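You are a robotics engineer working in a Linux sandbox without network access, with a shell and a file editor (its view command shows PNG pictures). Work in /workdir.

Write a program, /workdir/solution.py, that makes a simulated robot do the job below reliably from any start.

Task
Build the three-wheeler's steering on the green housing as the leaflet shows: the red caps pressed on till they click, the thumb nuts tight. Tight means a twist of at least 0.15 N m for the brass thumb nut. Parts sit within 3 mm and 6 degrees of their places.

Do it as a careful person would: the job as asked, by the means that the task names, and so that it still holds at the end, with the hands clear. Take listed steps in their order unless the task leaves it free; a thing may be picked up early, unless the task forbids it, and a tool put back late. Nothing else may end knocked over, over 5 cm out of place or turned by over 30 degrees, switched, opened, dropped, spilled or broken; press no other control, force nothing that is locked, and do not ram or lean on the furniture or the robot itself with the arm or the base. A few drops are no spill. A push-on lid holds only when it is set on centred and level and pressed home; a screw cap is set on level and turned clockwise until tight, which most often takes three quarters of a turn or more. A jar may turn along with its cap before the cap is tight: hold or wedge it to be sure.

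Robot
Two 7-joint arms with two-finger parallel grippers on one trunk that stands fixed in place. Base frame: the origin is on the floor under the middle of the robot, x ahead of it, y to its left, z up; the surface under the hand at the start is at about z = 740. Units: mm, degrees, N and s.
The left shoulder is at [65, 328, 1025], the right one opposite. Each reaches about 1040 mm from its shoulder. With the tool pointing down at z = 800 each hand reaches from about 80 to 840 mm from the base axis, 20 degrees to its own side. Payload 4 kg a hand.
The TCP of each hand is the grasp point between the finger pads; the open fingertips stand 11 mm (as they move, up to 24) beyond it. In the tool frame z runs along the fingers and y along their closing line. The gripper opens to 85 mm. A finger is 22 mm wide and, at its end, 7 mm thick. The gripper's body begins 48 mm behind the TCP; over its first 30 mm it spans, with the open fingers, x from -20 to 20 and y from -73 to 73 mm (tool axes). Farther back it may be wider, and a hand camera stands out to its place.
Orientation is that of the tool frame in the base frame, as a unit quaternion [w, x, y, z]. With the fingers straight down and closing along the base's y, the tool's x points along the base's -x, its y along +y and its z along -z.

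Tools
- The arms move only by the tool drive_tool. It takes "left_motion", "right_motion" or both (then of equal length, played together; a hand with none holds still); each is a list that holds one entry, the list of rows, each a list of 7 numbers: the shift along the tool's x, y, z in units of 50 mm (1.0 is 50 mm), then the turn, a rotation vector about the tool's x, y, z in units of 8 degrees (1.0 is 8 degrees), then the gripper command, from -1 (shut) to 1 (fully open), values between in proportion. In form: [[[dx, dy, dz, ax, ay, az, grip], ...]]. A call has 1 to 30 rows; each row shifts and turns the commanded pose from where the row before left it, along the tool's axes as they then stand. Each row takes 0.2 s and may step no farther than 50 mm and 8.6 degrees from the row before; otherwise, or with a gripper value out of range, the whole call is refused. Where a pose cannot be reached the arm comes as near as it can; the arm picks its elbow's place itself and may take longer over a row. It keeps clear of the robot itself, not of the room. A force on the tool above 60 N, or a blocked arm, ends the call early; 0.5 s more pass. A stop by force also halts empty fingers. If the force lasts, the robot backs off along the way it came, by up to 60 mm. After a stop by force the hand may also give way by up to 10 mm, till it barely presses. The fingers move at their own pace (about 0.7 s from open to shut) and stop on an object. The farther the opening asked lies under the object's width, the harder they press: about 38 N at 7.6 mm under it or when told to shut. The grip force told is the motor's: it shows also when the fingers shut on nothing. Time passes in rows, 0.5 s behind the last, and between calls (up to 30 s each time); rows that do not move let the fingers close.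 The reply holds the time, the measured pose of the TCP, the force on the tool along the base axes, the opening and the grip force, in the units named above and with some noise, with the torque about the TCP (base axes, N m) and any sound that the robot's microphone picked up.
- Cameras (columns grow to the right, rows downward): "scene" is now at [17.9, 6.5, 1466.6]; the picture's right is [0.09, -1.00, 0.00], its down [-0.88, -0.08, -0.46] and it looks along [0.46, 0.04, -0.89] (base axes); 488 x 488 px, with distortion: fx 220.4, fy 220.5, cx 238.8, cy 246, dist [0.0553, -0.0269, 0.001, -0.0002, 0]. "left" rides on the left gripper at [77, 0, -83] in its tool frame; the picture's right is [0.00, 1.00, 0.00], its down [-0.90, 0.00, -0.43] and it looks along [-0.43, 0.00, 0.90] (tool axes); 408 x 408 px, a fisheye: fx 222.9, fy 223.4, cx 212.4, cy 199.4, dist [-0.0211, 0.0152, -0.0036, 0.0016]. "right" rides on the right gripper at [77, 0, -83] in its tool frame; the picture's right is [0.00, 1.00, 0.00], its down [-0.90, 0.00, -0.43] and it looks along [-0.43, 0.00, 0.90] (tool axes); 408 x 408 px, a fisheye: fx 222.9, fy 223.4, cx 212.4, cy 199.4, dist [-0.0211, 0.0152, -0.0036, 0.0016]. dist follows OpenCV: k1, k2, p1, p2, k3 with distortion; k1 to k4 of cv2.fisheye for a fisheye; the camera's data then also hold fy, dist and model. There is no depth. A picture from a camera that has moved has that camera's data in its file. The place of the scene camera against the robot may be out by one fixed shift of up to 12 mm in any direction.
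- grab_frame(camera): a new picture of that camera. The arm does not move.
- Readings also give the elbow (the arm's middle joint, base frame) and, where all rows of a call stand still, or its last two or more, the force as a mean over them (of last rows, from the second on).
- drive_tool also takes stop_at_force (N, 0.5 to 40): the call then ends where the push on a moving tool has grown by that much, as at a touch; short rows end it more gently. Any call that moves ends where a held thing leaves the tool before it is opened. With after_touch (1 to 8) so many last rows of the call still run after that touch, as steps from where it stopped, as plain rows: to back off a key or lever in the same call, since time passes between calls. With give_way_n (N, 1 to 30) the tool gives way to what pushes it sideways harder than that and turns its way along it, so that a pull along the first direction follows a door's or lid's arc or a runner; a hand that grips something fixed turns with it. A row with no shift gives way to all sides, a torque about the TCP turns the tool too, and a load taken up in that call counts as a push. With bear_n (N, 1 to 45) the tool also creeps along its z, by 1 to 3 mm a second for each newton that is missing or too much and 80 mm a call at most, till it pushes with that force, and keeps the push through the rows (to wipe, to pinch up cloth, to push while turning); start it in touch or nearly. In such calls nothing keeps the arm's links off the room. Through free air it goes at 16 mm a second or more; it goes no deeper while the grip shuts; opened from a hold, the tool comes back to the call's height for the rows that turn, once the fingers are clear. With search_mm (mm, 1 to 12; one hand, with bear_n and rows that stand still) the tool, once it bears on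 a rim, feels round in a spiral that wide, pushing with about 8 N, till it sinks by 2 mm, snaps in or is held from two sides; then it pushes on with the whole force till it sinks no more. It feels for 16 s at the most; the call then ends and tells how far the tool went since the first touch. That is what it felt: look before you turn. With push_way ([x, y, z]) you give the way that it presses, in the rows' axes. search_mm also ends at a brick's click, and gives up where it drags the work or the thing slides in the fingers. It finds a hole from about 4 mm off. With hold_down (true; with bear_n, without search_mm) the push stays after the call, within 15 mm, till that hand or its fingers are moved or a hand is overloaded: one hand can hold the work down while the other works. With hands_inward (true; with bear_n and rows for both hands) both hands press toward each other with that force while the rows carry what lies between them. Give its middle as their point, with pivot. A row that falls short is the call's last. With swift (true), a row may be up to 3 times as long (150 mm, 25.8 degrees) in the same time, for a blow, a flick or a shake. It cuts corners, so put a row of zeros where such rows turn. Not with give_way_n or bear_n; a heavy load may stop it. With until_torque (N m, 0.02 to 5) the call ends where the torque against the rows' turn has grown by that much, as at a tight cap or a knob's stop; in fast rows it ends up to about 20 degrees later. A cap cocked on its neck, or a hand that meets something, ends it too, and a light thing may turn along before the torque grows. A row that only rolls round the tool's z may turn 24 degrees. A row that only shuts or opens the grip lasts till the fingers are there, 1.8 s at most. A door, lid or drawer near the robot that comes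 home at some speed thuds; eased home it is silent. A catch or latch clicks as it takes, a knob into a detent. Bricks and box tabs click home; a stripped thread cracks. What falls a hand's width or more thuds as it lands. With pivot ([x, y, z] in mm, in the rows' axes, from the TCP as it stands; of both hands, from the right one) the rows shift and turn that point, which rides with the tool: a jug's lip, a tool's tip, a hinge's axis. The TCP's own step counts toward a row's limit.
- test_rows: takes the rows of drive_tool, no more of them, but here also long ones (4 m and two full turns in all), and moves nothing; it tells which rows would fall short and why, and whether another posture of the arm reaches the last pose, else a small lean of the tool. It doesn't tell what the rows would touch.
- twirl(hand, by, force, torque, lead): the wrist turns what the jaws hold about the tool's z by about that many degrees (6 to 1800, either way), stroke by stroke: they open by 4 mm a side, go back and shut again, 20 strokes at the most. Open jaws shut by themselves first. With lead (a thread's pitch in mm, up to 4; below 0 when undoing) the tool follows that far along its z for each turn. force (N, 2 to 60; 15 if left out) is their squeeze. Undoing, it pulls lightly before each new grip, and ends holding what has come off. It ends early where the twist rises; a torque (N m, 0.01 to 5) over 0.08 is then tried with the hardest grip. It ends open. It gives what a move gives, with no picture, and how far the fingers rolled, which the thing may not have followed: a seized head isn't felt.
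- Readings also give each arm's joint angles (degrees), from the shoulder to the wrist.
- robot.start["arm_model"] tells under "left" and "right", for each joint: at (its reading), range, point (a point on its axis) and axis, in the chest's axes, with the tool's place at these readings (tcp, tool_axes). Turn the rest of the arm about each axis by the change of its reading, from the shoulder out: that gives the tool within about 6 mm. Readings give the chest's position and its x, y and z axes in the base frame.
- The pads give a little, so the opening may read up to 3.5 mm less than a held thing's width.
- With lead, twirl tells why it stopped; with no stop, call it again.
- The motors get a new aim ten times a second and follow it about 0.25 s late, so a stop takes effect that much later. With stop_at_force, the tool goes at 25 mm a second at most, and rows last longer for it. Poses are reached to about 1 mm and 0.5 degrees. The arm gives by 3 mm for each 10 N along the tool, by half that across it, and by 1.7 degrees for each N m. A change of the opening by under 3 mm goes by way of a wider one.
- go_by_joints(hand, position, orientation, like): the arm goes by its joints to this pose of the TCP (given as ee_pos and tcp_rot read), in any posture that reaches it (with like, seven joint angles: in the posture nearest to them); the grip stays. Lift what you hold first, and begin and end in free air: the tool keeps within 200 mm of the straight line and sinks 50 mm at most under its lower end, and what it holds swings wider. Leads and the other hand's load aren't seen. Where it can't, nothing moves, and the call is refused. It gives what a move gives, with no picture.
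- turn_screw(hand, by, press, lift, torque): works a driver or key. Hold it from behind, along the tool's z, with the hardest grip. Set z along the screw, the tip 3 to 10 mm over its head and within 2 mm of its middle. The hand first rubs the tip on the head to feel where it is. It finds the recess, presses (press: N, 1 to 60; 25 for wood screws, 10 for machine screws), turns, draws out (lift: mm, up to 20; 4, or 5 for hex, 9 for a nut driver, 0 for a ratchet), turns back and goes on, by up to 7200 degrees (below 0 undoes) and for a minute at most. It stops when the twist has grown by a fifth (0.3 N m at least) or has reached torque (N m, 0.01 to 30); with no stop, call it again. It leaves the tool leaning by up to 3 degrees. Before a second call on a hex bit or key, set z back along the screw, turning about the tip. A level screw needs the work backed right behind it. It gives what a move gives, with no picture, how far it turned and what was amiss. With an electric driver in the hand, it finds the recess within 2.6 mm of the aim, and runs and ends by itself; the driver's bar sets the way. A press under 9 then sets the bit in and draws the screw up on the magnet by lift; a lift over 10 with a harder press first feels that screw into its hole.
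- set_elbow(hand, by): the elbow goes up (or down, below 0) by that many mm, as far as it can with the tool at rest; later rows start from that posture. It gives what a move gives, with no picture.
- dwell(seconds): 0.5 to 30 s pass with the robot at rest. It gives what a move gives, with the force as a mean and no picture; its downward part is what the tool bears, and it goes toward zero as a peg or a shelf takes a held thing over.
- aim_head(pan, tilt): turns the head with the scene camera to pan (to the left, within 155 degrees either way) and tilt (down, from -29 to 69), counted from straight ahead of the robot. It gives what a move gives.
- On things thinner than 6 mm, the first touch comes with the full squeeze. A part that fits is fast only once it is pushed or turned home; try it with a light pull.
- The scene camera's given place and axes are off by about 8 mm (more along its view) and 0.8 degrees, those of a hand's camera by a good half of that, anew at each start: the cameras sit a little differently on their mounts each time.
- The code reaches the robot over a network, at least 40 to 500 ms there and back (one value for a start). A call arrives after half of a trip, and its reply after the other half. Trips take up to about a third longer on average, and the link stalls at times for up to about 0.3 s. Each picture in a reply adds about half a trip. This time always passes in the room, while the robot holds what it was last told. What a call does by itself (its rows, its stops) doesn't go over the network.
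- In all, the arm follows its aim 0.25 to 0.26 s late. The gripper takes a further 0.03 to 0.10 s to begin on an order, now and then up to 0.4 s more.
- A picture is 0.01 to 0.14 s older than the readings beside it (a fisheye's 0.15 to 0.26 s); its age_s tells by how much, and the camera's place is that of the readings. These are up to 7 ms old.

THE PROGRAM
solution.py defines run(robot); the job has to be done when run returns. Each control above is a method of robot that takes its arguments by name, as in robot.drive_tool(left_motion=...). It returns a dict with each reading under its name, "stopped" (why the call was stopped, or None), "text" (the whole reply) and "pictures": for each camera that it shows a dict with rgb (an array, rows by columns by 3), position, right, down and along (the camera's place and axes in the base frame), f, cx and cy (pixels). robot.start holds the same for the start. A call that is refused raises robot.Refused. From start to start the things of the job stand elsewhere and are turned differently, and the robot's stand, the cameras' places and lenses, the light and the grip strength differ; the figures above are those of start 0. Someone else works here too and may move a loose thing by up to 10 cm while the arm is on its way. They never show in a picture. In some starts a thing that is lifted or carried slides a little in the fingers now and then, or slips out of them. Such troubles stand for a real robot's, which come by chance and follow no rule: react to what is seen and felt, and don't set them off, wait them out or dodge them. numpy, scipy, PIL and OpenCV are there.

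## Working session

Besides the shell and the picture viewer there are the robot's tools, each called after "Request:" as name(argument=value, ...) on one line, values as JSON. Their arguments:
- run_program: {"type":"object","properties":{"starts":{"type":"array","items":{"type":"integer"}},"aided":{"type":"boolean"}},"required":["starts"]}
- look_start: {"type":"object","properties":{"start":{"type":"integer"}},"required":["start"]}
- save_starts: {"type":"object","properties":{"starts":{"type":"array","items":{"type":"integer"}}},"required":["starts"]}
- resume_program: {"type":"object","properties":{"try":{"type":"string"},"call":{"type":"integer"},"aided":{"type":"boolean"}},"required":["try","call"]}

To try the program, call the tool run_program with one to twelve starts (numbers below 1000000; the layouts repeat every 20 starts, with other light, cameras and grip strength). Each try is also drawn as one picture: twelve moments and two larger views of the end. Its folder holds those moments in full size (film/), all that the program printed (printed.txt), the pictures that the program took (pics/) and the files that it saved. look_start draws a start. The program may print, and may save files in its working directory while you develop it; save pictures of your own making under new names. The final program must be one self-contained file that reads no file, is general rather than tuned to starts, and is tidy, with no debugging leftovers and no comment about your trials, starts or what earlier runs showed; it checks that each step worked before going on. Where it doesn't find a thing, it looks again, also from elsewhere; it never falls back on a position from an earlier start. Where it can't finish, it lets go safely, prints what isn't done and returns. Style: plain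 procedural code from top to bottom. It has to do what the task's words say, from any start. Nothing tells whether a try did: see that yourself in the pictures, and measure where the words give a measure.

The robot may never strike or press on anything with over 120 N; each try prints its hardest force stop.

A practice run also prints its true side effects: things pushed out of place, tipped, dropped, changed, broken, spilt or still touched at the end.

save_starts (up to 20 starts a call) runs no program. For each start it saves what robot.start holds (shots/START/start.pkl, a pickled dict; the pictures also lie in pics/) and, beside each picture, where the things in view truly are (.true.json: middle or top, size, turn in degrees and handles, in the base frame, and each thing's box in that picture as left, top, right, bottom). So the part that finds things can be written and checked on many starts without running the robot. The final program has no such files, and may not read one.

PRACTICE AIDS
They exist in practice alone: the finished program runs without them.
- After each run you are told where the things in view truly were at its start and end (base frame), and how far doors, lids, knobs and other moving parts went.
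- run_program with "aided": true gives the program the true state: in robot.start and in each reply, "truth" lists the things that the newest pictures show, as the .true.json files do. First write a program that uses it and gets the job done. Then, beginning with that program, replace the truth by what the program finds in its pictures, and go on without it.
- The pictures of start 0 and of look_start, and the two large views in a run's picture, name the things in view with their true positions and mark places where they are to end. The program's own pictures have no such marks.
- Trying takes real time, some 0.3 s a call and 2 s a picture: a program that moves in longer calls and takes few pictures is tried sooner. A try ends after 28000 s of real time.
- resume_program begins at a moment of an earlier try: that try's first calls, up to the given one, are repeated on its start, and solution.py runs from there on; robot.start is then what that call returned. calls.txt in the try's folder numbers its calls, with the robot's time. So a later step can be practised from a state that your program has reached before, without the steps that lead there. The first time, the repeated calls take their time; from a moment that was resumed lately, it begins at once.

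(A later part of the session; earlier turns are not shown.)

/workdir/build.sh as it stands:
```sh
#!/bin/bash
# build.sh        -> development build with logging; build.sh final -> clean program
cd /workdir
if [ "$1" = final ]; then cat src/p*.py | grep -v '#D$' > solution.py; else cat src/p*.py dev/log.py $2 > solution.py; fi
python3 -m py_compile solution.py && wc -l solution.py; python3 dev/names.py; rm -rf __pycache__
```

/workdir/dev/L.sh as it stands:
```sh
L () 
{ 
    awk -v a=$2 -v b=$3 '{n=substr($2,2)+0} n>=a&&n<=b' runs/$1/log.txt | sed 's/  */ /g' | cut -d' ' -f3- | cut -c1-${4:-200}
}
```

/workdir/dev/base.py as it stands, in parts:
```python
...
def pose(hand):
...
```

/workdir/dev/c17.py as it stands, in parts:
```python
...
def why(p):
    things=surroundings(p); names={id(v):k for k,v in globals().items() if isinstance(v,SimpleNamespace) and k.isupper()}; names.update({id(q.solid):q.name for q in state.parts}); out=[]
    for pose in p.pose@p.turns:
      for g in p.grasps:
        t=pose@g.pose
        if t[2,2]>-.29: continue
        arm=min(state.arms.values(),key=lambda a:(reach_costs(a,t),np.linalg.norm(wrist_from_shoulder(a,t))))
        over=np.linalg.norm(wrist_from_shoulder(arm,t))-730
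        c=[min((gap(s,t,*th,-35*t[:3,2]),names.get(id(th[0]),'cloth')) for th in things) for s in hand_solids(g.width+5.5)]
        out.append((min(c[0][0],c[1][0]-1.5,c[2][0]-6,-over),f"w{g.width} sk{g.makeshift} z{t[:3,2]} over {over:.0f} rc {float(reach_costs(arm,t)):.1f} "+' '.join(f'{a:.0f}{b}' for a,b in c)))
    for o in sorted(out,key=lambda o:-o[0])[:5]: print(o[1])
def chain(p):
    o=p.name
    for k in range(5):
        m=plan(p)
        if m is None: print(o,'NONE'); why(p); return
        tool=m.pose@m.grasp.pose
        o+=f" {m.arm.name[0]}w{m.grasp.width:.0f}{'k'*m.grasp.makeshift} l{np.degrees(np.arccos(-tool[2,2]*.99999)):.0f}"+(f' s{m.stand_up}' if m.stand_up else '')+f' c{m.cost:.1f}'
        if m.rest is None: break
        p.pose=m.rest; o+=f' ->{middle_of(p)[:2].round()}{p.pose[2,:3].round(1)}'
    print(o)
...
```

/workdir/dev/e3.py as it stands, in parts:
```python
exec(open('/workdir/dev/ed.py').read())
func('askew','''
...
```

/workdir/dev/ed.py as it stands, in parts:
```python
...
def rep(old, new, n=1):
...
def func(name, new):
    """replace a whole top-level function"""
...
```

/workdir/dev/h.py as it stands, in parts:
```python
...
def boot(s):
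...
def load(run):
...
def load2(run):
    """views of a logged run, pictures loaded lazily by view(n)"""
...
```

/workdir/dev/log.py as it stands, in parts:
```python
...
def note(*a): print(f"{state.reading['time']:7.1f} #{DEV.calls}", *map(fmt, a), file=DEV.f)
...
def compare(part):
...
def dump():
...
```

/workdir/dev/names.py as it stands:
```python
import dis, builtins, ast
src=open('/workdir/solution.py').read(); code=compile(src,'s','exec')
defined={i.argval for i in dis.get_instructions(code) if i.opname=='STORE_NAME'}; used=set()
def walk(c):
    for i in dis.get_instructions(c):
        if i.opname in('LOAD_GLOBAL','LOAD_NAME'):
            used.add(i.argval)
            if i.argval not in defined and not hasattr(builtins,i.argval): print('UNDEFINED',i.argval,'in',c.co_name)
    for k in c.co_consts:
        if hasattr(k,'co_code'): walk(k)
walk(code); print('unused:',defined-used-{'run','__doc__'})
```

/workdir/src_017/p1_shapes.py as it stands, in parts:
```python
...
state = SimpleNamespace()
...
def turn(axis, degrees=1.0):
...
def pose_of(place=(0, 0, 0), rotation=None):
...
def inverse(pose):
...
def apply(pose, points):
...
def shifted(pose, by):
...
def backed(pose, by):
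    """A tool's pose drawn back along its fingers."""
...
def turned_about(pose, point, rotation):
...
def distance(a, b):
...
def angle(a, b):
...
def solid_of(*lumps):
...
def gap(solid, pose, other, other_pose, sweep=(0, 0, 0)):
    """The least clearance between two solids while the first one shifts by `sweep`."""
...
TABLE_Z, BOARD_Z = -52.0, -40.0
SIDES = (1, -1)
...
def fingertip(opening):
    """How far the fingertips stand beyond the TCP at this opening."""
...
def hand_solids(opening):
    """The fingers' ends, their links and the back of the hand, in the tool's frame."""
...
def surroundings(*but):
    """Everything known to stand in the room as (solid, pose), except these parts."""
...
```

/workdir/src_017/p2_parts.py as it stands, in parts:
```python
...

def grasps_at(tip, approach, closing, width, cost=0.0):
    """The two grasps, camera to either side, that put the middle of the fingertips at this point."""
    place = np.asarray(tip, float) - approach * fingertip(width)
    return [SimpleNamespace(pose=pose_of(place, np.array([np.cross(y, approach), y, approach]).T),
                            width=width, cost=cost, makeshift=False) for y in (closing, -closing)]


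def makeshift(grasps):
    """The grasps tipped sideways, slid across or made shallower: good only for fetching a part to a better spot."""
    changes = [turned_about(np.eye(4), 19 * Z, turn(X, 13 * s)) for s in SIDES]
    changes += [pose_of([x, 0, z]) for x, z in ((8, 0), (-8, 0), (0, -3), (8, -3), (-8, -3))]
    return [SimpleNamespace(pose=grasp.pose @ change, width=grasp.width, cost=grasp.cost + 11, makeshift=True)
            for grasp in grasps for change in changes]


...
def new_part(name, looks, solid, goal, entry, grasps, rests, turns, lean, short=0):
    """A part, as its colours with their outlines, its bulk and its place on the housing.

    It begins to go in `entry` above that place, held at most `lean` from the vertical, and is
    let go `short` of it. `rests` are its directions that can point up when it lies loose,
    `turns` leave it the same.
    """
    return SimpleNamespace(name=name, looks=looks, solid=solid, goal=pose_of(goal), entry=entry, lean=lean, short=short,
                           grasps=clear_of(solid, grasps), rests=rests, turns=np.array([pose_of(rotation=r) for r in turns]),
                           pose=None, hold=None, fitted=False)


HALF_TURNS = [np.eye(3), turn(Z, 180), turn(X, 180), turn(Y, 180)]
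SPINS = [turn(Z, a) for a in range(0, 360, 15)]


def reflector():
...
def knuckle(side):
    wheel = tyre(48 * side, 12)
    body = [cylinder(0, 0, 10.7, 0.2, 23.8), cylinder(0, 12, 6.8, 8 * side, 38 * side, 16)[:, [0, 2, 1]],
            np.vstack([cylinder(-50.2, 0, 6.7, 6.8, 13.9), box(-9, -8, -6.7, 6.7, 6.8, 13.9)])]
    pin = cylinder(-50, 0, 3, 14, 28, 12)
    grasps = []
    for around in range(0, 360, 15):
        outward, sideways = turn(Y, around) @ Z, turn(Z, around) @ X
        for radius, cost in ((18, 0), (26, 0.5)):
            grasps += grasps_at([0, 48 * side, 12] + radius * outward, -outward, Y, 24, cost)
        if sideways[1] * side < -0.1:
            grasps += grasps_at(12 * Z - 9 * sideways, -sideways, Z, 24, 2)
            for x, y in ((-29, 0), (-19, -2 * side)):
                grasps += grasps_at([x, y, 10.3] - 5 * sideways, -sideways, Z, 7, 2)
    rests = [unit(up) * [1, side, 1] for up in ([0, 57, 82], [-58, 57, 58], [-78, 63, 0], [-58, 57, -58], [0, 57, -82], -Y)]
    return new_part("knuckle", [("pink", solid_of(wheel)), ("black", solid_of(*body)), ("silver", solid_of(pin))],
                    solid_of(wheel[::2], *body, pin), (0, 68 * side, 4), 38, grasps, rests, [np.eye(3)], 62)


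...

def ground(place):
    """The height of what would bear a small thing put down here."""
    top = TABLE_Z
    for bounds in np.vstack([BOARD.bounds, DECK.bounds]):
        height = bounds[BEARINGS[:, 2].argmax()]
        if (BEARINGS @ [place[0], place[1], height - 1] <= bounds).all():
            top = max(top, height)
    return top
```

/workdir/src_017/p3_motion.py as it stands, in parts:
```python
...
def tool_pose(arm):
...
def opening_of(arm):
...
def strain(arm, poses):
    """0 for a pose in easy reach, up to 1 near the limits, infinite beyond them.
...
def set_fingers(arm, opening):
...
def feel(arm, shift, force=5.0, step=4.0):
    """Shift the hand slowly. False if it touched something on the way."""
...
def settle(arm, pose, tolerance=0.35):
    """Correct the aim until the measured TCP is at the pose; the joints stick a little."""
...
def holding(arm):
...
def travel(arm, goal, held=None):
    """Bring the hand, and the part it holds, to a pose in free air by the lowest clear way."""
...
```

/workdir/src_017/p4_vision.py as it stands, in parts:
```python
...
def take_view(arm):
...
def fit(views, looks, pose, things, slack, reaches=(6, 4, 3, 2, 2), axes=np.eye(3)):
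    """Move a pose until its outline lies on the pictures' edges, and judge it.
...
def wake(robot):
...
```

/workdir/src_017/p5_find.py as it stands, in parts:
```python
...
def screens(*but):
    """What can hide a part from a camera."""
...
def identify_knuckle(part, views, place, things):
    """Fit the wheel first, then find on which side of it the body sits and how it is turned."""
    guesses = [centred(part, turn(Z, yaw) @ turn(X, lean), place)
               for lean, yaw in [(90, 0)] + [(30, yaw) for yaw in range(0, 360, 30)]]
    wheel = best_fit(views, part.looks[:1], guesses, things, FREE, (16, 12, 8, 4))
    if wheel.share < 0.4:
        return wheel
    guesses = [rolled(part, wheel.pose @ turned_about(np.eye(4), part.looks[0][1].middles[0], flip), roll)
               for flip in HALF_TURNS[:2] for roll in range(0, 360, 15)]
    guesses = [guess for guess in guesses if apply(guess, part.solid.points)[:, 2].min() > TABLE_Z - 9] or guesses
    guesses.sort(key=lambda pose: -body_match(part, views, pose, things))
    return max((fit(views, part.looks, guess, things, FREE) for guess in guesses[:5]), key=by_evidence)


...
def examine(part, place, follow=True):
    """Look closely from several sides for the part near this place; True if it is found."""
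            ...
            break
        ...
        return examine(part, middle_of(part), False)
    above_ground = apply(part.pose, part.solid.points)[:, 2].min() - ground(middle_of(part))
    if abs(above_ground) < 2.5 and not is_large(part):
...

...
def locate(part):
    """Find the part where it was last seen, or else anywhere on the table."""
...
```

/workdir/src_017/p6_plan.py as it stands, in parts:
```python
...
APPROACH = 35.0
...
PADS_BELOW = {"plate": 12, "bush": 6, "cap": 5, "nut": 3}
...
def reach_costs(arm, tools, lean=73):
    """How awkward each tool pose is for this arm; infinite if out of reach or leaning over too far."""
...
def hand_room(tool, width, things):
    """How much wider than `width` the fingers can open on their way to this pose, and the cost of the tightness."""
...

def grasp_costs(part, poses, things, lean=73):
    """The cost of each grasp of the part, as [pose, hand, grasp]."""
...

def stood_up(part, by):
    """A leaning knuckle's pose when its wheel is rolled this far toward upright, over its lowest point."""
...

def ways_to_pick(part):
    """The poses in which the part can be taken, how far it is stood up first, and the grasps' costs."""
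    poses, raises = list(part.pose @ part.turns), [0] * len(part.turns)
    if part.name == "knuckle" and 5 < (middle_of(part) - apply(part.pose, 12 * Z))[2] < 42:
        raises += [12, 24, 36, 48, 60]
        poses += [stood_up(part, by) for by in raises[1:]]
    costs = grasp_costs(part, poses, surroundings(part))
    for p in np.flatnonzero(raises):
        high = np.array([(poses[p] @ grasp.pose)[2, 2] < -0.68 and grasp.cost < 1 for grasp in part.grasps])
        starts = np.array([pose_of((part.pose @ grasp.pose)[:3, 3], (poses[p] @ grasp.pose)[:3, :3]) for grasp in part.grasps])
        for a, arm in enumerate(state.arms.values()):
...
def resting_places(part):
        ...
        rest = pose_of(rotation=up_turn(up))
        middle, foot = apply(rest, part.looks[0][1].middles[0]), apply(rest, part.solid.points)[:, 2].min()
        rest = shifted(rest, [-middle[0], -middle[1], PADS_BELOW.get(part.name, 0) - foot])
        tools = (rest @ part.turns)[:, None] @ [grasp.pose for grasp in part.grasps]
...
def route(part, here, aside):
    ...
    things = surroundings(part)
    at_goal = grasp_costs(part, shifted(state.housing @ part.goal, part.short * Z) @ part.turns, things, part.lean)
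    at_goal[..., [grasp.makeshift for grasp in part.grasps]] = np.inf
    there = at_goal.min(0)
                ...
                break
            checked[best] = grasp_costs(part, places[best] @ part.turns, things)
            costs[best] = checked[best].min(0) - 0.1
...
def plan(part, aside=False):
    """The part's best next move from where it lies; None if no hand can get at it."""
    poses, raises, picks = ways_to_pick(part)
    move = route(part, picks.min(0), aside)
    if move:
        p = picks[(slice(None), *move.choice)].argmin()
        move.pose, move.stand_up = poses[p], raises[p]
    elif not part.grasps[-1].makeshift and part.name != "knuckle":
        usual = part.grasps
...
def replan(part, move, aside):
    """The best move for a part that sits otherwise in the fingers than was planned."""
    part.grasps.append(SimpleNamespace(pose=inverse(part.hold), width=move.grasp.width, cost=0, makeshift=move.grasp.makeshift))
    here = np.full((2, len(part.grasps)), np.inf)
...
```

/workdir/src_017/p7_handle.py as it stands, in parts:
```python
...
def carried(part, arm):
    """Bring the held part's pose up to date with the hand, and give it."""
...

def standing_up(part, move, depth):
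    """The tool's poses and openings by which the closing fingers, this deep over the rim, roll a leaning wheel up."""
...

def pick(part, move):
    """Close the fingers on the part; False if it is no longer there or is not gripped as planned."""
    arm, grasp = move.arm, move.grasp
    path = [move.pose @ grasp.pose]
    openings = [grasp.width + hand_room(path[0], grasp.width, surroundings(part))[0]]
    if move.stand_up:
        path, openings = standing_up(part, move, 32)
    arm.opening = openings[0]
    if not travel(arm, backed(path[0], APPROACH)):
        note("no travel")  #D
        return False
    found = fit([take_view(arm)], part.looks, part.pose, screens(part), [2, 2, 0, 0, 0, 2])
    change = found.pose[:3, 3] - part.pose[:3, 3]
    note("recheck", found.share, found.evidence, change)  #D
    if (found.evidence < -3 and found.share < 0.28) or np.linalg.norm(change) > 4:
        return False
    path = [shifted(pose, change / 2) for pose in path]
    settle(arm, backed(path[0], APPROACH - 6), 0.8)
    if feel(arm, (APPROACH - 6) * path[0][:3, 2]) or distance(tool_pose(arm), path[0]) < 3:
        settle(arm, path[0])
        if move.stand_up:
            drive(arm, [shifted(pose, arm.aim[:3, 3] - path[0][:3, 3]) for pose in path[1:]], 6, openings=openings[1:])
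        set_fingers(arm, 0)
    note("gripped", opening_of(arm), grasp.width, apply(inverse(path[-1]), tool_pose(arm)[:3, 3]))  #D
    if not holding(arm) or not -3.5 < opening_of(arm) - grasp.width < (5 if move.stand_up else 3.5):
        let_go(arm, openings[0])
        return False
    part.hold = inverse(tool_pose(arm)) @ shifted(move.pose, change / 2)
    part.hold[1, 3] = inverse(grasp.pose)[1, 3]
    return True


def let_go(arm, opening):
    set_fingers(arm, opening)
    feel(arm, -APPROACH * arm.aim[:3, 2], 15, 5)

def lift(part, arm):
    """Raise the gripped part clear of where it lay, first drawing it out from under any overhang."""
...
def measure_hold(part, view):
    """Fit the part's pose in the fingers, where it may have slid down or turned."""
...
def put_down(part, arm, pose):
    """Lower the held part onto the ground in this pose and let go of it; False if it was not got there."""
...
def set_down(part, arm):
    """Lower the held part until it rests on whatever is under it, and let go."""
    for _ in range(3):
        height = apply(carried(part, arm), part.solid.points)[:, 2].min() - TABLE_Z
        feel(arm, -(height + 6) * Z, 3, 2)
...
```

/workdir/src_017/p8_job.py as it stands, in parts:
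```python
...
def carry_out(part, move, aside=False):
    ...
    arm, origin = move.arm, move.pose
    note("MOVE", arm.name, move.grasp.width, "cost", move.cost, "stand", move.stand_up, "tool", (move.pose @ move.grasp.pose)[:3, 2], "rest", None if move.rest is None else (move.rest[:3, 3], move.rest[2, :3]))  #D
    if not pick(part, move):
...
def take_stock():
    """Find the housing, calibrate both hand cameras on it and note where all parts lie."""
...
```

View /workdir/pics/m.png

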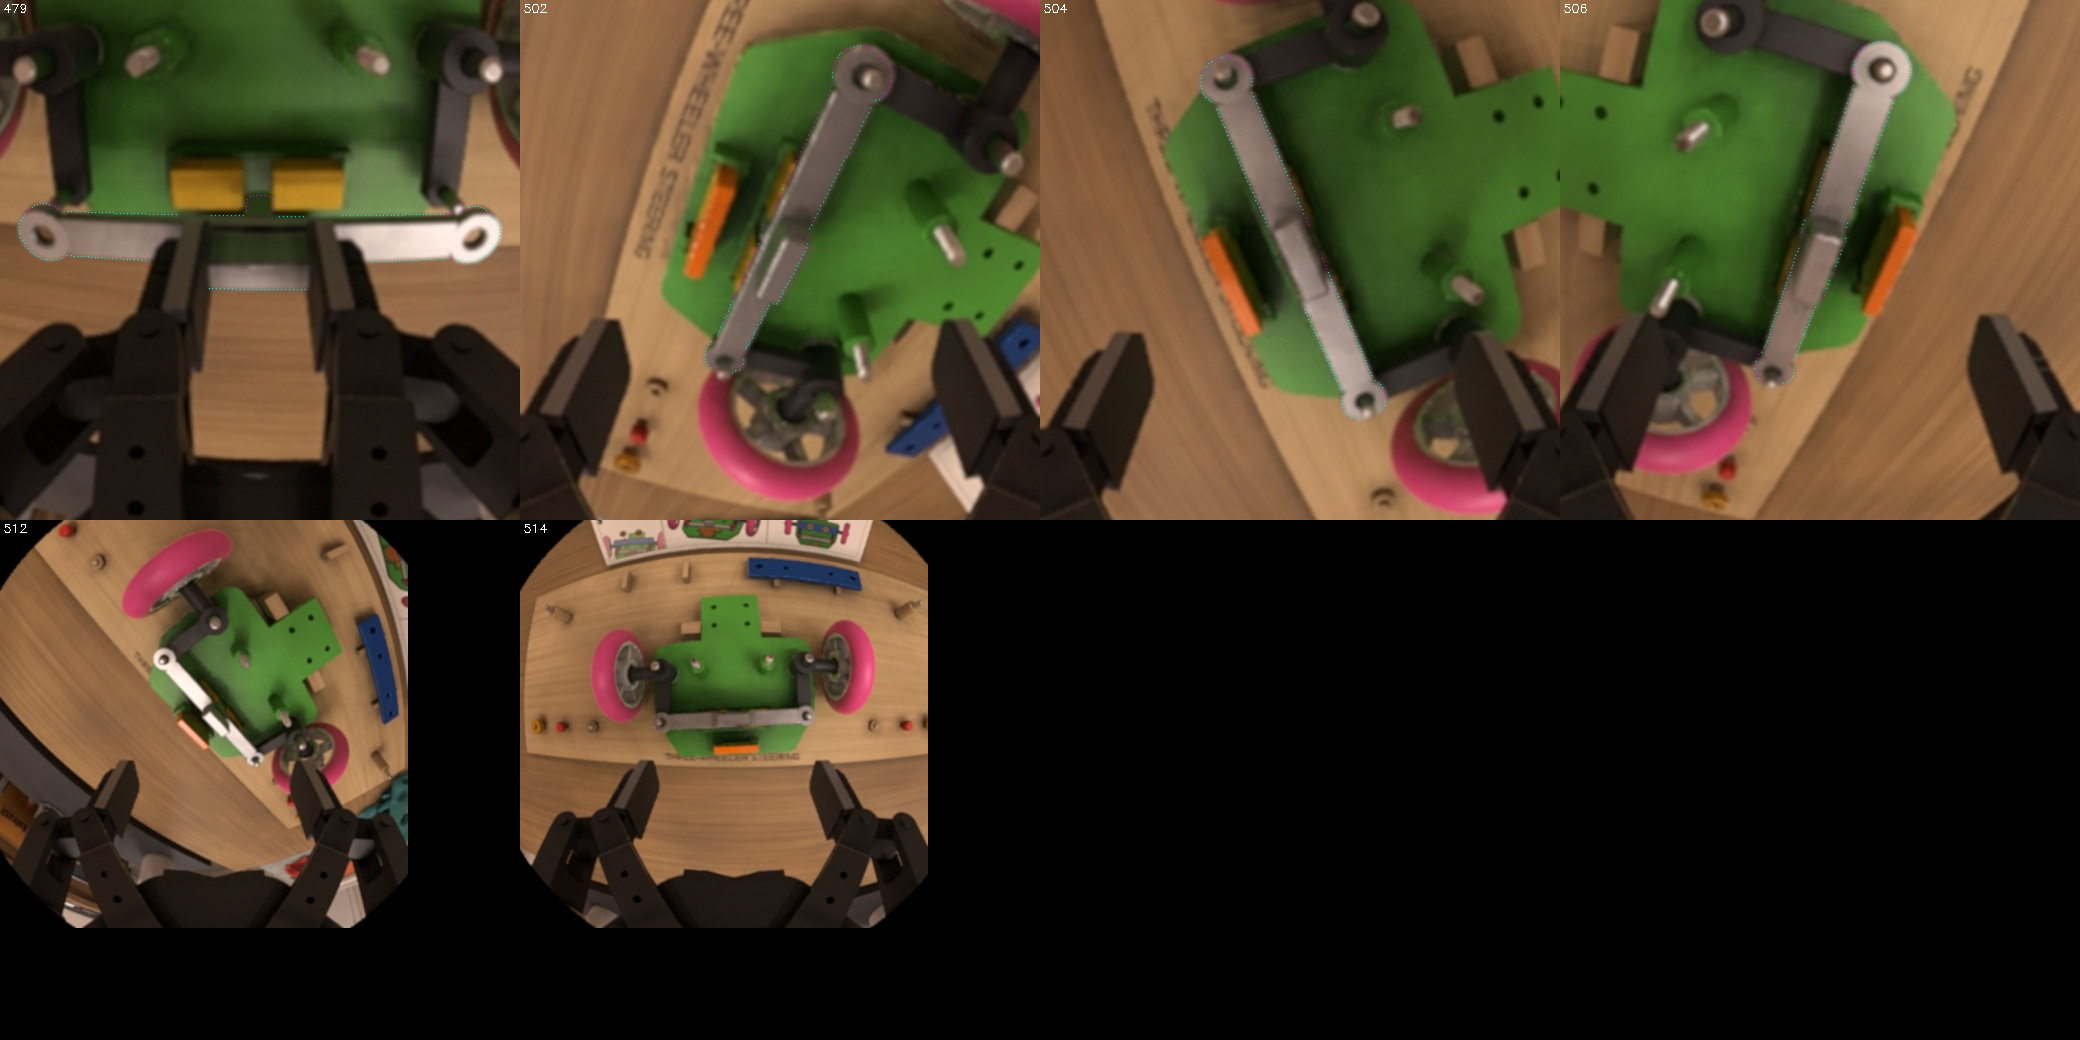

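```bash
cd /workdir && cat > dev/su.py <<'E'
import sys,glob,re
for g in sys.argv[1:]:
  for r in sorted(glob.glob('runs/'+g)):
    L=[re.sub(' +',' ',l.strip()).split(' ',1)[1] for l in open(r+'/log.txt')]
    for i,l in enumerate(L):
        m=re.search(r'MOVE (\w+) 24 cost \S+ stand (\d+) tool (\[.*?\])',l)
        if m and m[2]!='0':
            o=f"{r[5:]} {l.split()[0]} s{m[2]} {m[3]} {'G' if 'rest None' in l else 'R'} "
            seen=set()
            for k in L[i+1:i+16]:
                w=k.split()[1]
                if w=='=====': break
                if w in seen: continue
                seen.add(w)
                if w=='stand': o+='d'+k.split()[-1]+' '
                if w=='gripped': o+='o'+k.split()[2]+' '
                if w=='hold': o+='| '+k.split()[2]+' slid '+k.split('slid ')[1].split()[0]+k[k.rindex('['):]+' '
                if w=='lowered': o+='low '+k[k.index('[')+1:].split()[2]
            print(o)
E
python3 dev/su.py '015*' '017*'
```

```text
015_start1 #271 s12 [ 0.4 0.1 -0.9] G o23.90 | 0.71 slid 0.72[-0.4 0.3 -0.9 -0.3 0.5 -0.4] low -0.2
015_start10 #343 s24 [ 0.4 -0.1 -0.9] R o27.90 
015_start10 #372 s12 [ 0.4 -0.3 -0.9] R o26.20 | 0.39 slid 0.87[-2.6 3.9 14.9 -6.3 -0.4 -0.3] 
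015_start10 #430 s12 [-0.1 -0.4 -0.9] G o24.00 | 0.40 slid 0.84[-1.4 -4.3 7. 5.6 -0.1 -0. ] low 1.3
015_start11 #272 s12 [ 0.2 0.4 -0.9] G o24.00 | 0.80 slid 0.80[ 0.1 0.2 -0.4 -1. -1. -0.1] low 19.3
015_start11 #336 s24 [ 0.2 0. -1. ] G o27.00 | 0.19 slid 0.48[ 12. 15.3 18. -16.1 65.8 -9.2] 
015_start12 #286 s12 [ 0.5 0.3 -0.8] R o26.70 | 0.39 slid 0.89[ 0.5 -4.5 15.7 10.8 -8.5 -1. ] 
015_start14 #289 s24 [-0.2 -0. -1. ] G o24.10 | 0.83 slid 0.83[-0.6 0.8 0.9 -1.1 -0.4 0.2] low -0.4
015_start2 #289 s48 [ 0.2 0.3 -1. ] R o0.00 
015_start2 #316 s48 [ 0.1 0. -1. ] R o0.00 
015_start2 #337 s36 [-0.1 -0. -1. ] R o0.10 
015_start2 #362 s24 [-0.3 -0. -1. ] R o26.30 | 0.08 slid 0.41[ -3.6 14.1 29.9 -15.3 -7. 0.4] 
015_start2 #435 s12 [ 0.4 -0. -0.9] G o23.90 | 0.74 slid 0.75[ 0.3 1. -0.4 -0.6 -1.4 0.2] low -0.2
015_start4 #624 s48 [ 0.2 0.1 -1. ] R o0.00 
015_start5 #229 s24 [-0. -0.2 -1. ] G o28.20 
015_start5 #254 s24 [ 0.2 -0.3 -0.9] G o23.80 | 0.91 slid 0.91[ 1.4 0.2 -1.2 -0.4 -1.4 0.3] low -0.5
015_start7 #258 s36 [ 0. 0.1 -1. ] G o29.10 
015_start7 #297 s24 [ 0.3 0.1 -1. ] G o23.80 | 0.91 slid 0.91[-3.3 0.7 0.1 -1.2 2.3 -0.3] low 13.8
015_start9 #227 s12 [-0.4 0.1 -0.9] R o26.80 | 0.44 slid 0.83[ 0.3 2.1 13. -4.7 -0. 0.3] 
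015_start9 #318 s24 [-0.1 -0.3 -0.9] G o24.00 | 0.82 slid 0.82[-0.6 0. 1.1 0.8 0.1 0. ] low 37.1
017_start11 #273 s12 [ 0.2 0.4 -0.9] G d32 o24.00 | 0.87 slid 0.87[-0.2 -0. -0.4 -0.1 -0.2 0.6] low -0.3
017_start11 #321 s24 [ 0.2 0. -1. ] G d32 o27.70 | 0.13 slid 0.56[ 2.1 14.4 25.1 -15.6 9.5 -0.9] low 23.3
017_start11 #421 s24 [ 0.2 0. -1. ] G d32 o24.10 | 0.87 slid 0.87[ 0.4 0.6 1.5 -0.7 -2.7 0. ] low 39.5
017_start18 #325 s24 [ 0.3 -0.4 -0.9] R d32 o24.90 | 0.15 slid 0.21[ 11. -5.6 -14.9 0.9 -18.7 2. ] 
017_start18 #442 s12 [-0.4 0. -0.9] G d32 o23.90 | 0.75 slid 0.75[ 0.1 0.7 -0.4 -0.1 1.1 0.3] low -0.4
017_start19 #336 s12 [-0.3 0.3 -0.9] R d32 o26.60 | 0.77 slid 0.92[-0.2 -0.9 9.5 2.2 -0.2 0.2] 
017_start19 #422 s12 [ 0.2 0.6 -0.8] R d32 o24.10 | 0.53 slid 0.79[ 4.8 0.2 5.5 -0. -7.6 0. ] 
017_start25 #281 s24 [ 0. -0.2 -1. ] G d32 o28.20 | 0.29 slid 0.82[ -1.4 -11.1 25. 12.1 -7.8 -0.2] low 14.
017_start4 #539 s48 [ 0.2 0.1 -1. ] G d32 o24.00 | 0.92 slid 0.92[ 3.1 0.4 1.5 -0.6 -8.2 0.1] 
017_start4 #570 s12 [-0. 0.5 -0.9] G d32 o23.90 | 0.81 slid 0.82[ 0. -0.3 0.5 0.7 0. -0.5] low 5.8
017_start4 #759 s36 [ 0. 0.1 -1. ] R d32 o26.80 | 0.15 slid 0.33[-13.5 -8.4 10.1 16.4 119.6 15.5] 
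017_start7 #320 s36 [ 0. 0.1 -1. ] G d32 o29.50 
017_start7 #365 s24 [ 0.3 0.1 -1. ] G d32 o24.10 | 0.93 slid 0.93[-4. 0.6 0.6 -1. 2. 0. ] low 11.7
017_start7 #425 s12 [-0.1 0.2 -1. ] G d32 o24.00 | 0.85 slid 0.86[-3.5 0.9 1.9 -0.7 8. -0.3] low -0.4
```

```bash
cd /workdir && source dev/L.sh; for a in "017_start7 318 366" "015_start5 228 255" "015_start10 342 373" "015_start2 288 363"; do L $a 190 | grep '?\|MOVE\|gripped'; echo; done; cat dev/t_drop.py | head -60; cat dev/t_slip.py
```

```text
#320 ? knuckle [ 44.4 459.6 -22.1] tilt 37 [0.1 0.6 0.8] truth [ 44.2 459.7 -21.8] err [ 0.2 -0.1 -0.3] tilt 36 yaw 145.00
#320 MOVE left 24 cost 2.57 stand 36 tool [ 0. 0.1 -1. ] rest None
#331 gripped 29.50 24 [-1.2 -0.2 -0.2]
#365 ? knuckle [ 85.7 434.2 -21.5] tilt 35 [0. 0.6 0.8] truth [ 86.1 434.6 -21.8] err [-0.5 -0.4 0.2] tilt 35 yaw 142.00
#365 MOVE left 24 cost 1.87 stand 24 tool [ 0.3 0.1 -1. ] rest None

#229 ? knuckle [114.5 466.2 -21.9] tilt 37 [0.1 0.6 0.8] truth [114.7 466. -21.4] err [-0.2 0.3 -0.4] tilt 36 yaw 65.00
#229 MOVE left 24 cost 1.84 stand 24 tool [-0. -0.2 -1. ] rest None
#239 gripped 28.20 24 [ 0.1 -0.9 0.2]
#254 ? knuckle [ 97. 435.6 -21.8] tilt 35 [0. 0.6 0.8] truth [ 97.7 436. -21.4] err [-0.7 -0.4 -0.4] tilt 35 yaw 65.00
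#254 MOVE left 24 cost 1.64 stand 24 tool [ 0.2 -0.3 -0.9] rest None

#343 ? knuckle [ 247.8 -295.2 -22.4] tilt 90 [-0.8 -0.6 0. ] truth [ 247.3 -295.4 -22.2] err [ 0.6 0.3 -0.1] tilt 90 yaw -65.00
#343 MOVE right 24 cost 8.65 stand 24 tool [ 0.4 -0.1 -0.9] rest ([-179.4 -400.9 -43.4] [-0.6 -0.6 0.6])
#355 gripped 27.90 24 [ 1. 0. -1.1]
#372 ? knuckle [ 267. -326.1 -22.3] tilt 89 [-0.8 -0.6 0. ] truth [ 267.2 -325.5 -22.2] err [-0.2 -0.6 -0. ] tilt 90 yaw -66.00
#372 MOVE right 24 cost 8.41 stand 12 tool [ 0.4 -0.3 -0.9] rest ([-179.4 -400.9 -43.4] [-0.6 -0.6 0.6])

#289 ? knuckle [160.2 482.7 -22.7] tilt 90 [-0.8 0.6 0. ] truth [160.7 482.8 -22.4] err [-0.4 -0.1 -0.3] tilt 90 yaw -2.00
#289 MOVE left 24 cost 10.44 stand 48 tool [ 0.2 0.3 -1. ] rest ([-183.7 283. -43.4] [-0.6 0.6 0.6])
#302 gripped 0.00 24 [ -5.4 -6.3 -13.8]
#316 ? knuckle [106.5 486.1 -22.5] tilt 90 [-0.8 0.6 0. ] truth [106.7 485.9 -22.4] err [-0.2 0.1 -0.1] tilt 90 yaw 12.00
#316 MOVE left 24 cost 9.66 stand 48 tool [ 0.1 0. -1. ] rest ([-183.7 183. -43.4] [-0.6 0.6 0.6])
#323 gripped 0.00 24 [ -0.7 -5.7 -12.7]
#337 ? knuckle [ 56.2 475.5 -22.5] tilt 90 [-0.8 0.6 -0. ] truth [ 56.7 476. -22.4] err [-0.4 -0.5 -0.2] tilt 90 yaw 12.00
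#337 MOVE left 24 cost 8.51 stand 36 tool [-0.1 -0. -1. ] rest ([-183.7 183. -43.4] [-0.6 0.6 0.6])
#348 gripped 0.10 24 [ -0.1 -1.7 -14.7]
#362 ? knuckle [ 0.9 466.4 -22.5] tilt 90 [-0.8 0.6 0. ] truth [ 1.6 466.1 -22.4] err [-0.8 0.3 -0.2] tilt 90 yaw 12.00
#362 MOVE left 24 cost 7.82 stand 24 tool [-0.3 -0. -1. ] rest ([-183.7 183. -43.4] [-0.6 0.6 0.6])


def _run(robot):
    wake(robot); take_stock()
    rng = np.random.default_rng(int(abs(robot.start['left_ee_pos'][0]) * 10))
    for rnd in range(2):
      for k in (8, 11, 9, 12):
        part = state.parts[k]
        note("=====", "drop", part.name)
        if not locate(part): continue
        move = plan(part)
        if not move or not pick(part, move) or not lift(part, move.arm): continue
        arm = move.arm
        tool = pose_of([rng.uniform(-90, 10), arm.side * rng.uniform(120, 320), rng.uniform(5, 70)], turn(unit([rng.normal(), rng.normal(), 0]), rng.uniform(10, 35)) @ arm.aim[:3, :3])
        if np.isfinite(strain(arm, tool)) and min(clearance(s, tool, surroundings(part)) for s in hand_solids(50)) > 10: travel(arm, tool, part)
        carried(part, arm); let_go(arm, 50)
        for n in range(7):
            note("=====", "recover", part.name, n)
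            if not locate(part):
                note("NOT FOUND"); break
            compare(part)
            move = plan(part)
            if not move:
                note("NO PLAN"); break
            if move.rest is None:
                note("READY"); break
            carry_out(part, move)
        dump()

_travel = travel
DEV.rng = None; DEV.dropped = []
def travel(arm, goal, held=None):
    if DEV.rng is None: DEV.rng = np.random.default_rng(int(abs(state.robot.start['left_ee_pos'][0]) * 10))
    if held and np.hypot(*(goal @ held.hold)[:2, 3]) < 100 and not any(held is p for p in DEV.dropped) and DEV.rng.random() < 0.3:
        DEV.dropped.append(held)
        way = swing(arm, shifted(arm.aim, (goal[2, 3] - arm.aim[2, 3]) * Z), goal)
        pose = way[int(len(way) * DEV.rng.uniform(0.3, 1))]
        while clearance(held.solid, pose @ held.hold, surroundings(held)) < 12 or min(clearance(s, pose, surroundings(held)) for s in hand_solids(opening_of(arm) + 20)) < 5: pose = shifted(pose, 10 * Z)
        if np.isfinite(strain(arm, pose)) and _travel(arm, pose, held):
            note("TEST: drop", held.name, (pose @ held.hold)[:3, 3])
            set_fingers(arm, opening_of(arm) + 20); set_fingers(arm, 0)
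            return False
    return _travel(arm, goal, held)
```

```bash
cd /workdir && export OMP_NUM_THREADS=1 OPENBLAS_NUM_THREADS=1 && cat > /tmp/e1.py <<'E'
exec(open('dev/ed.py').read())
# ---- askew wheel grasps instead of the stand-up
rep('''        for radius, cost in ((18, 0), (26, 0.5)):''','''        for radius, cost in ((DEEP_GRIP, 0), (22, 0.5)):''')
rep('''SPINS = [turn(Z, a) for a in range(0, 360, 15)]
''','''SPINS = [turn(Z, a) for a in range(0, 360, 15)]
DEEP_GRIP = 12
''')
func('grasp_costs','''
def grasp_costs(grasps, poses, things, lean=73):
    """The cost of each grasp of a part in each pose, as [pose, hand, grasp]."""
    tools = np.asarray(poses)[:, None] @ [grasp.pose for grasp in grasps]
    costs = np.stack([reach_costs(arm, tools, lean) for arm in state.arms.values()], 1) + [grasp.cost / 2 for grasp in grasps]
    for p, g in np.argwhere(np.isfinite(costs.min(1))):
        costs[p, :, g] += hand_room(tools[p, g], grasps[g].width, things)[1]
    return costs
''')
func('stood_up','''
def askew(grasp, by):
    """A deep wheel grasp begun this many degrees out of the wheel's plane: the squeeze then rights the wheel."""
    deep = grasp.width == 24 and abs(grasp.pose[1, 1]) > 0.9 and (12 * Z - grasp.pose[:3, 3]) @ grasp.pose[:3, 2] < 40
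    depth, skew = 37.3 - DEEP_GRIP, np.radians(abs(by))
    width = 12 + 12 / np.cos(skew) + (depth + 12 * skew) * np.tan(skew)
    change = turned_about(np.eye(4), (fingertip(24) - depth) * Z, turn(X, by))
    change = change @ pose_of([0, np.sign(by) * (width / 2 - 12), 12 * skew + fingertip(24) - fingertip(width)])
    return SimpleNamespace(pose=grasp.pose @ change, width=width, cost=grasp.cost + 1.4 + (by / 21) ** 2 if deep else np.inf)
''')
func('ways_to_pick','''
def ways_to_pick(part):
    """The part's like poses, each with the grasps as they are begun, and their costs."""
    poses, things = part.pose @ part.turns, surroundings(part)
    ways, costs = [(pose, part.grasps) for pose in poses], [grasp_costs(part.grasps, poses, things)]
    for by in (-48, -36, -24, -12, 12, 24, 36, 48) if part.name == "knuckle" else ():
        ways.append((part.pose, [askew(grasp, by) for grasp in part.grasps]))
        costs.append(grasp_costs(ways[-1][1], poses, things))
    return ways, np.vstack(costs)
''')
rep("grasp_costs(part, shifted(state.housing","grasp_costs(part.grasps, shifted(state.housing")
rep("grasp_costs(part, places[best]","grasp_costs(part.grasps, places[best]")
rep('''    poses, raises, picks = ways_to_pick(part)''','''    ways, picks = ways_to_pick(part)''')
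rep('''        p = picks[(slice(None), *move.choice)].argmin()
        move.pose, move.stand_up = poses[p], raises[p]
''','''        move.pose, begun = ways[picks[(slice(None), *move.choice)].argmin()]
        move.begun = begun[move.choice[1]]
''')
func('standing_up','')
func('pick','''
def pick(part, move):
    """Close the fingers on the part; False if it is no longer there or is not gripped as planned."""
    arm, width = move.arm, move.begun.width
    tool = move.pose @ move.begun.pose
    arm.opening = opening = min(width + hand_room(tool, width, surroundings(part))[0], 85)
    if not travel(arm, backed(tool, APPROACH)):
        note("no travel")  #D
        return False
    found = fit([take_view(arm)], part.looks, part.pose, screens(part), [2, 2, 0, 0, 0, 2])
    change = found.pose[:3, 3] - part.pose[:3, 3]
    note("recheck", found.share, found.evidence, change)  #D
    if (found.evidence < -3 and found.share < 0.28) or np.linalg.norm(change) > 4:
        return False
    tool = shifted(tool, change / 2 - 1.2 * (part.misses % 3) * Z)
    settle(arm, backed(tool, APPROACH - 6), 0.8)
    if feel(arm, (APPROACH - 6) * tool[:3, 2]) or distance(tool_pose(arm), tool) < 3:
        settle(arm, tool)
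        set_fingers(arm, 0)
    note("gripped", opening_of(arm), width, apply(inverse(tool), tool_pose(arm)[:3, 3]))  #D
    part.hold = inverse(move.grasp.pose)
    if move.begun is move.grasp:
        part.hold = shifted(part.hold, [1, 0, 1] * (apply(inverse(tool_pose(arm)), move.pose[:3, 3] + change / 2) - part.hold[:3, 3]))
    elif holding(arm):
        feel(arm, (lowest(part, move.pose) - lowest(part, carried(part, arm)) + 3) * Z, 20)
        note("righted", opening_of(arm))  #D
    if holding(arm) and abs(opening_of(arm) - move.grasp.width) < 3.5:
        part.misses = 0
        return True
    if holding(arm) and move.begun is not move.grasp:
        feel(arm, tool[:3, 3] - arm.aim[:3, 3], 3, 2)
    part.pose, part.misses = move.pose, part.misses + 1
    let_go(arm, opening)
    return False
''')
rep("pose=None, hold=None, fitted=False)","pose=None, hold=None, fitted=False, misses=0)")
rep('''def ground(place):''','''def lowest(part, pose):
    return apply(pose, part.solid.points)[:, 2].min()


def ground(place):''')
rep("apply(carried(part, arm), part.solid.points)[:, 2].min() - TABLE_Z","lowest(part, carried(part, arm)) - TABLE_Z")
rep("apply(guess, part.solid.points)[:, 2].min()","lowest(part, guess)")
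rep("apply(part.pose, part.solid.points)[:, 2].min()","lowest(part, part.pose)")
rep('''        middle, foot = apply(rest, part.looks[0][1].middles[0]), apply(rest, part.solid.points)[:, 2].min()
        rest = shifted(rest, [-middle[0], -middle[1], PADS_BELOW.get(part.name, 0) - foot])''','''        x, y, _ = apply(rest, part.looks[0][1].middles[0])
        rest = shifted(rest, [-x, -y, PADS_BELOW.get(part.name, 0) - lowest(part, rest)])''')
rep('"stand", move.stand_up,','"stand", round(angle(move.begun.pose, move.grasp.pose)),')
E
python3 /tmp/e1.py
cat > dev/t_askew.py <<'E'


def _run(robot):
    wake(robot); take_stock()
    rng = np.random.default_rng(int(abs(robot.start['left_ee_pos'][0]) * 10))
    for n in range(10):
        part = state.parts[5 + n % 2]
        note("=====", part.name, n)
        if not locate(part): continue
        compare(part)
        ways, costs = ways_to_pick(part)
        want = rng.choice([12, 24, 24, 36, 36, 48])
        costs = costs + np.array([50] + [abs(abs(b) - want) for b in (-48, -36, -24, -12, 12, 24, 36, 48)])[:, None, None] + rng.random(costs.shape) * 0.7
        if not np.isfinite(costs.min()): note('NO PLAN'); continue
        p, a, g = np.unravel_index(costs.argmin(), costs.shape)
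        move = SimpleNamespace(arm=state.arms[SIDES[a]], grasp=part.grasps[g], begun=ways[p][1][g], pose=ways[p][0]); arm = move.arm
        note("MOVE", arm.name, move.grasp.width, "cost", costs.min(), "stand", round(angle(move.begun.pose, move.grasp.pose)), "tool", (move.pose @ move.begun.pose)[:3, 2], "up", part.pose[2, :3])
        if not pick(part, move): continue
        if lift(part, arm):
            note("lifted", opening_of(arm))
            measure_hold(part, take_view(arm))
            if not np.isfinite(strain(arm, move.pose @ inverse(part.hold))) or not put_down(part, arm, move.pose): set_down(part, arm)
        else: let_go(arm, 40)
        dump()
E
./build.sh dev dev/t_askew.py
```

```text
1834 solution.py
unused: {'os', 'copy'}
```

```bash
cd /workdir && export OMP_NUM_THREADS=1 OPENBLAS_NUM_THREADS=1 && cat > dev/d10.py <<'E'
exec(open('/workdir/dev/h.py').read())
boot(0); p=state.parts[5]
for g in p.grasps[:2]+p.grasps[4:6]:
  for by in (-48,-36,-24,-12,12,24,36,48):
    k=askew(g,by)
    if not np.isfinite(k.cost): continue
    f=hand_solids(k.width+4)[0]
    print(by,round(k.width),round(k.cost,1),[round(gap(solid_of(*f.lumps[i:i+3]),k.pose,p.looks[0][1],np.eye(4)),1) for i in (0,3)], [round(gap(s,k.pose,p.looks[1][1],np.eye(4)),1) for s in hand_solids(min(k.width+17,85))], round(gap(hand_solids(k.width)[1],k.pose,p.looks[0][1],np.eye(4)),1))
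print(len(p.grasps))
for by in (-48,-36,-24,-12,12,24,36,48):
    print(by,[round(min(gap(s,k.pose,p.looks[1][1],np.eye(4)) for s in hand_solids(min(k.width+17,85)))) for k in [askew(g,by) for g in p.grasps if g.pose[1,1]>.9] if np.isfinite(k.cost)])
E
python3 dev/d10.py
```

```text
-48 69 6.6 [np.float64(1.6), np.float64(2.1)] [np.float64(-9.2), np.float64(-3.6), np.float64(37.4)] 3.7
-36 51 4.3 [np.float64(1.9), np.float64(2.2)] [np.float64(-15.2), np.float64(-2.8), np.float64(61.1)] 6.8
-24 39 2.7 [np.float64(2.2), np.float64(2.2)] [np.float64(-11.8), np.float64(12.9), np.float64(77.7)] 8.2
-12 30 1.7 [np.float64(1.9), np.float64(1.9)] [np.float64(-1.7), np.float64(30.4), np.float64(88.3)] 9.4
12 30 1.7 [np.float64(1.9), np.float64(1.9)] [np.float64(7.8), np.float64(30.0), np.float64(96.5)] 9.4
24 39 2.7 [np.float64(2.2), np.float64(2.2)] [np.float64(11.0), np.float64(34.5), np.float64(90.8)] 8.2
36 51 4.3 [np.float64(2.2), np.float64(1.9)] [np.float64(14.7), np.float64(31.6), np.float64(85.8)] 6.8
48 69 6.6 [np.float64(2.1), np.float64(1.6)] [np.float64(15.9), np.float64(27.0), np.float64(78.4)] 3.7
-48 69 6.6 [np.float64(1.6), np.float64(2.1)] [np.float64(15.9), np.float64(27.0), np.float64(78.4)] 3.7
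-36 51 4.3 [np.float64(1.9), np.float64(2.2)] [np.float64(14.7), np.float64(31.6), np.float64(85.8)] 6.8
-24 39 2.7 [np.float64(2.2), np.float64(2.2)] [np.float64(11.0), np.float64(34.5), np.float64(90.8)] 8.2
-12 30 1.7 [np.float64(1.9), np.float64(1.9)] [np.float64(7.8), np.float64(30.0), np.float64(96.5)] 9.4
12 30 1.7 [np.float64(1.9), np.float64(1.9)] [np.float64(-1.7), np.float64(30.4), np.float64(88.3)] 9.4
24 39 2.7 [np.float64(2.2), np.float64(2.2)] [np.float64(-11.8), np.float64(12.9), np.float64(77.7)] 8.2
36 51 4.3 [np.float64(2.2), np.float64(1.9)] [np.float64(-15.2), np.float64(-2.8), np.float64(61.1)] 6.8
48 69 6.6 [np.float64(2.1), np.float64(1.6)] [np.float64(-9.2), np.float64(-3.6), np.float64(37.4)] 3.7
-48 69 6.6 [np.float64(1.6), np.float64(2.1)] [np.float64(-9.2), np.float64(-3.6), np.float64(37.3)] 3.8
-36 51 4.3 [np.float64(2.0), np.float64(2.2)] [np.float64(-15.1), np.float64(-2.8), np.float64(59.4)] 6.8
-24 39 2.7 [np.float64(2.2), np.float64(2.2)] [np.float64(-11.8), np.float64(11.6), np.float64(75.0)] 8.3
-12 30 1.7 [np.float64(1.9), np.float64(1.9)] [np.float64(-1.7), np.float64(28.0), np.float64(86.4)] 9.0
12 30 1.7 [np.float64(1.9), np.float64(1.9)] [np.float64(7.8), np.float64(26.9), np.float64(94.6)] 9.0
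24 39 2.7 [np.float64(2.2), np.float64(2.2)] [np.float64(10.7), np.float64(31.6), np.float64(93.8)] 8.3
36 51 4.3 [np.float64(2.2), np.float64(2.0)] [np.float64(13.9), np.float64(30.9), np.float64(91.6)] 6.8
48 69 6.6 [np.float64(2.1), np.float64(1.6)] [np.float64(18.8), np.float64(24.6), np.float64(80.8)] 3.8
-48 69 6.6 [np.float64(1.6), np.float64(2.1)] [np.float64(18.8), np.float64(24.6), np.float64(81.2)] 3.8
-36 51 4.3 [np.float64(2.0), np.float64(2.2)] [np.float64(13.9), np.float64(30.9), np.float64(89.7)] 6.8
-24 39 2.7 [np.float64(2.2), np.float64(2.2)] [np.float64(10.7), np.float64(31.6), np.float64(97.2)] 8.3
-12 30 1.7 [np.float64(1.9), np.float64(1.9)] [np.float64(7.8), np.float64(26.9), np.float64(99.4)] 9.0
12 30 1.7 [np.float64(1.9), np.float64(1.9)] [np.float64(-1.7), np.float64(28.0), np.float64(91.7)] 9.0
24 39 2.7 [np.float64(2.2), np.float64(2.2)] [np.float64(-11.8), np.float64(11.6), np.float64(80.6)] 8.3
36 51 4.3 [np.float64(2.2), np.float64(2.0)] [np.float64(-15.1), np.float64(-2.8), np.float64(63.3)] 6.8
48 69 6.6 [np.float64(2.1), np.float64(1.6)] [np.float64(-9.2), np.float64(-3.6), np.float64(39.2)] 3.8
122
-48 [-9, -9, -10, -10, -12, -11, -11, -11, -9, -10, -10, -9, -9, -9, -10, -10, -9, -9, -10, -10, -9]
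-36 [-15, -15, -15, -14, -13, -11, -11, -11, -13, -14, -15, -15, -15, -15, -15, -14, -13, -13, -14, -15, -15]
-24 [-12, -12, -12, -12, -12, -12, -12, -12, -12, -12, -12, -12, -12, -12, -12, -12, -12, -12, -12, -12, -12]
-12 [-2, -2, -2, -2, -2, -2, -2, -2, -2, -2, -2, -2, -2, -2, -2, -2, -2, -2, -2, -2, -2]
12 [8, 8, 8, 9, 9, 10, 10, 10, 9, 9, 8, 8, 8, 8, 8, 9, 5, 7, 9, 8, 8]
24 [11, 11, 10, 10, 11, 13, 14, 13, 11, 10, 10, 11, 11, 11, 10, 6, 5, 5, 8, 10, 11]
36 [15, 14, 14, 14, 15, 17, 19, 17, 15, 14, 14, 14, 15, 14, 14, 8, 2, 4, 11, 14, 14]
48 [16, 19, 18, 19, 19, 18, 18, 18, 19, 19, 18, 19, 16, 19, 18, 11, 4, 7, 14, 18, 19]
```

```bash
cd /workdir && export OMP_NUM_THREADS=1 OPENBLAS_NUM_THREADS=1 && cat > /tmp/e2.py <<'E'
exec(open('dev/ed.py').read())
func('askew','''
def askew(grasp, by):
    """A deep wheel grasp begun this many degrees out of the wheel's plane: the squeeze then rights the wheel."""
    depth, skew = 37.3 - DEEP_GRIP, np.radians(by)
    width = 12 + 12 / np.cos(skew) + (depth + 12 * skew) * np.tan(skew)
    way = np.sign(grasp.pose[1, 1] * grasp.pose[1, 3])
    change = turned_about(np.eye(4), (fingertip(24) - depth) * Z, turn(X, way * by))
    change = change @ pose_of([0, way * (width / 2 - 12), 12 * skew + fingertip(24) - fingertip(width)])
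    return new_grasp(grasp.pose @ change, width, grasp.cost + 1.4 + (by / 21) ** 2 if grasp.kind == "deep" else np.inf)
''')
rep("(-48, -36, -24, -12, 12, 24, 36, 48)","(12, 24, 36, 48)")
func('grasps_at','''
def new_grasp(pose, width, cost, kind="plain"):
    """A grasp, as the tool's pose in the part's frame, the width gripped and how little it is liked."""
    return SimpleNamespace(pose=pose, width=width, cost=cost, kind=kind)


def grasps_at(tip, approach, closing, width, cost=0.0, kind="plain"):
    """The two grasps, camera to either side, that put the middle of the fingertips at this point."""
    place = np.asarray(tip, float) - approach * fingertip(width)
    return [new_grasp(pose_of(place, np.array([np.cross(y, approach), y, approach]).T), width, cost, kind)
            for y in (closing, -closing)]
''')
rep('''    return [SimpleNamespace(pose=grasp.pose @ change, width=grasp.width, cost=grasp.cost + 11, makeshift=True)
            for grasp in grasps for change in changes]''','''    return [new_grasp(grasp.pose @ change, grasp.width, grasp.cost + 11, "makeshift")
            for grasp in grasps for change in changes]''')
rep('''((DEEP_GRIP, 0), (22, 0.5)):
            grasps += grasps_at([0, 48 * side, 12] + radius * outward, -outward, Y, 24, cost)''','''((DEEP_GRIP, 0, "deep"), (22, 0.5, "plain")):
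            grasps += grasps_at([0, 48 * side, 12] + radius * outward, -outward, Y, 24, cost, kind)''')
rep("for radius, cost in ((DEEP","for radius, cost, kind in ((DEEP")
rep("[grasp.makeshift for grasp in part.grasps]",'[grasp.kind == "makeshift" for grasp in part.grasps]')
rep('elif not part.grasps[-1].makeshift and','elif part.grasps[-1].kind != "makeshift" and')
rep("SimpleNamespace(pose=inverse(part.hold), width=move.grasp.width, cost=0, makeshift=move.grasp.makeshift)","new_grasp(inverse(part.hold), move.grasp.width, 0, move.grasp.kind)")
E
python3 /tmp/e2.py; sed -i 's/for b in (-48, -36, -24, -12, 12, 24, 36, 48)/for b in (12, 24, 36, 48)/' dev/t_askew.py; sed -i 's/g.makeshift/g.kind/; s/m.grasp.makeshift/(m.grasp.kind=="makeshift")/' dev/c17.py; sed -i "s/(m.grasp.kind==\"makeshift\")/(m.grasp.kind=='makeshift')/" dev/c17.py; ./build.sh dev dev/t_askew.py
cat > dev/d11.py <<'E'
import sys; sys.argv.append('x')
exec(open('/workdir/dev/c17.py').read())
for r in ('017_start11','017_start7','015_start2'):
    load2(r); cp=pickle.load(open(f'{RUN}/cp5.pkl','rb'))
    for p,(pose,f) in zip(state.parts,cp['parts']): p.pose,p.fitted=pose,f
    state.housing=cp['housing']
    for p in state.parts[5:7]:
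        t=time.time(); chain(p); p.pose=p.goal; print(time.time()-t)
E
python3 dev/d11.py
```

```text
1839 solution.py
unused: {'os', 'copy'}Traceback (most recent call last):
  File "/workdir/dev/d11.py", line 8, in <module>
    t=time.time(); chain(p); p.pose=p.goal; print(time.time()-t)
                   ~~~~~^^^
  File "<string>", line 19, in chain
AttributeError: 'types.SimpleNamespace' object has no attribute 'stand_up'
```

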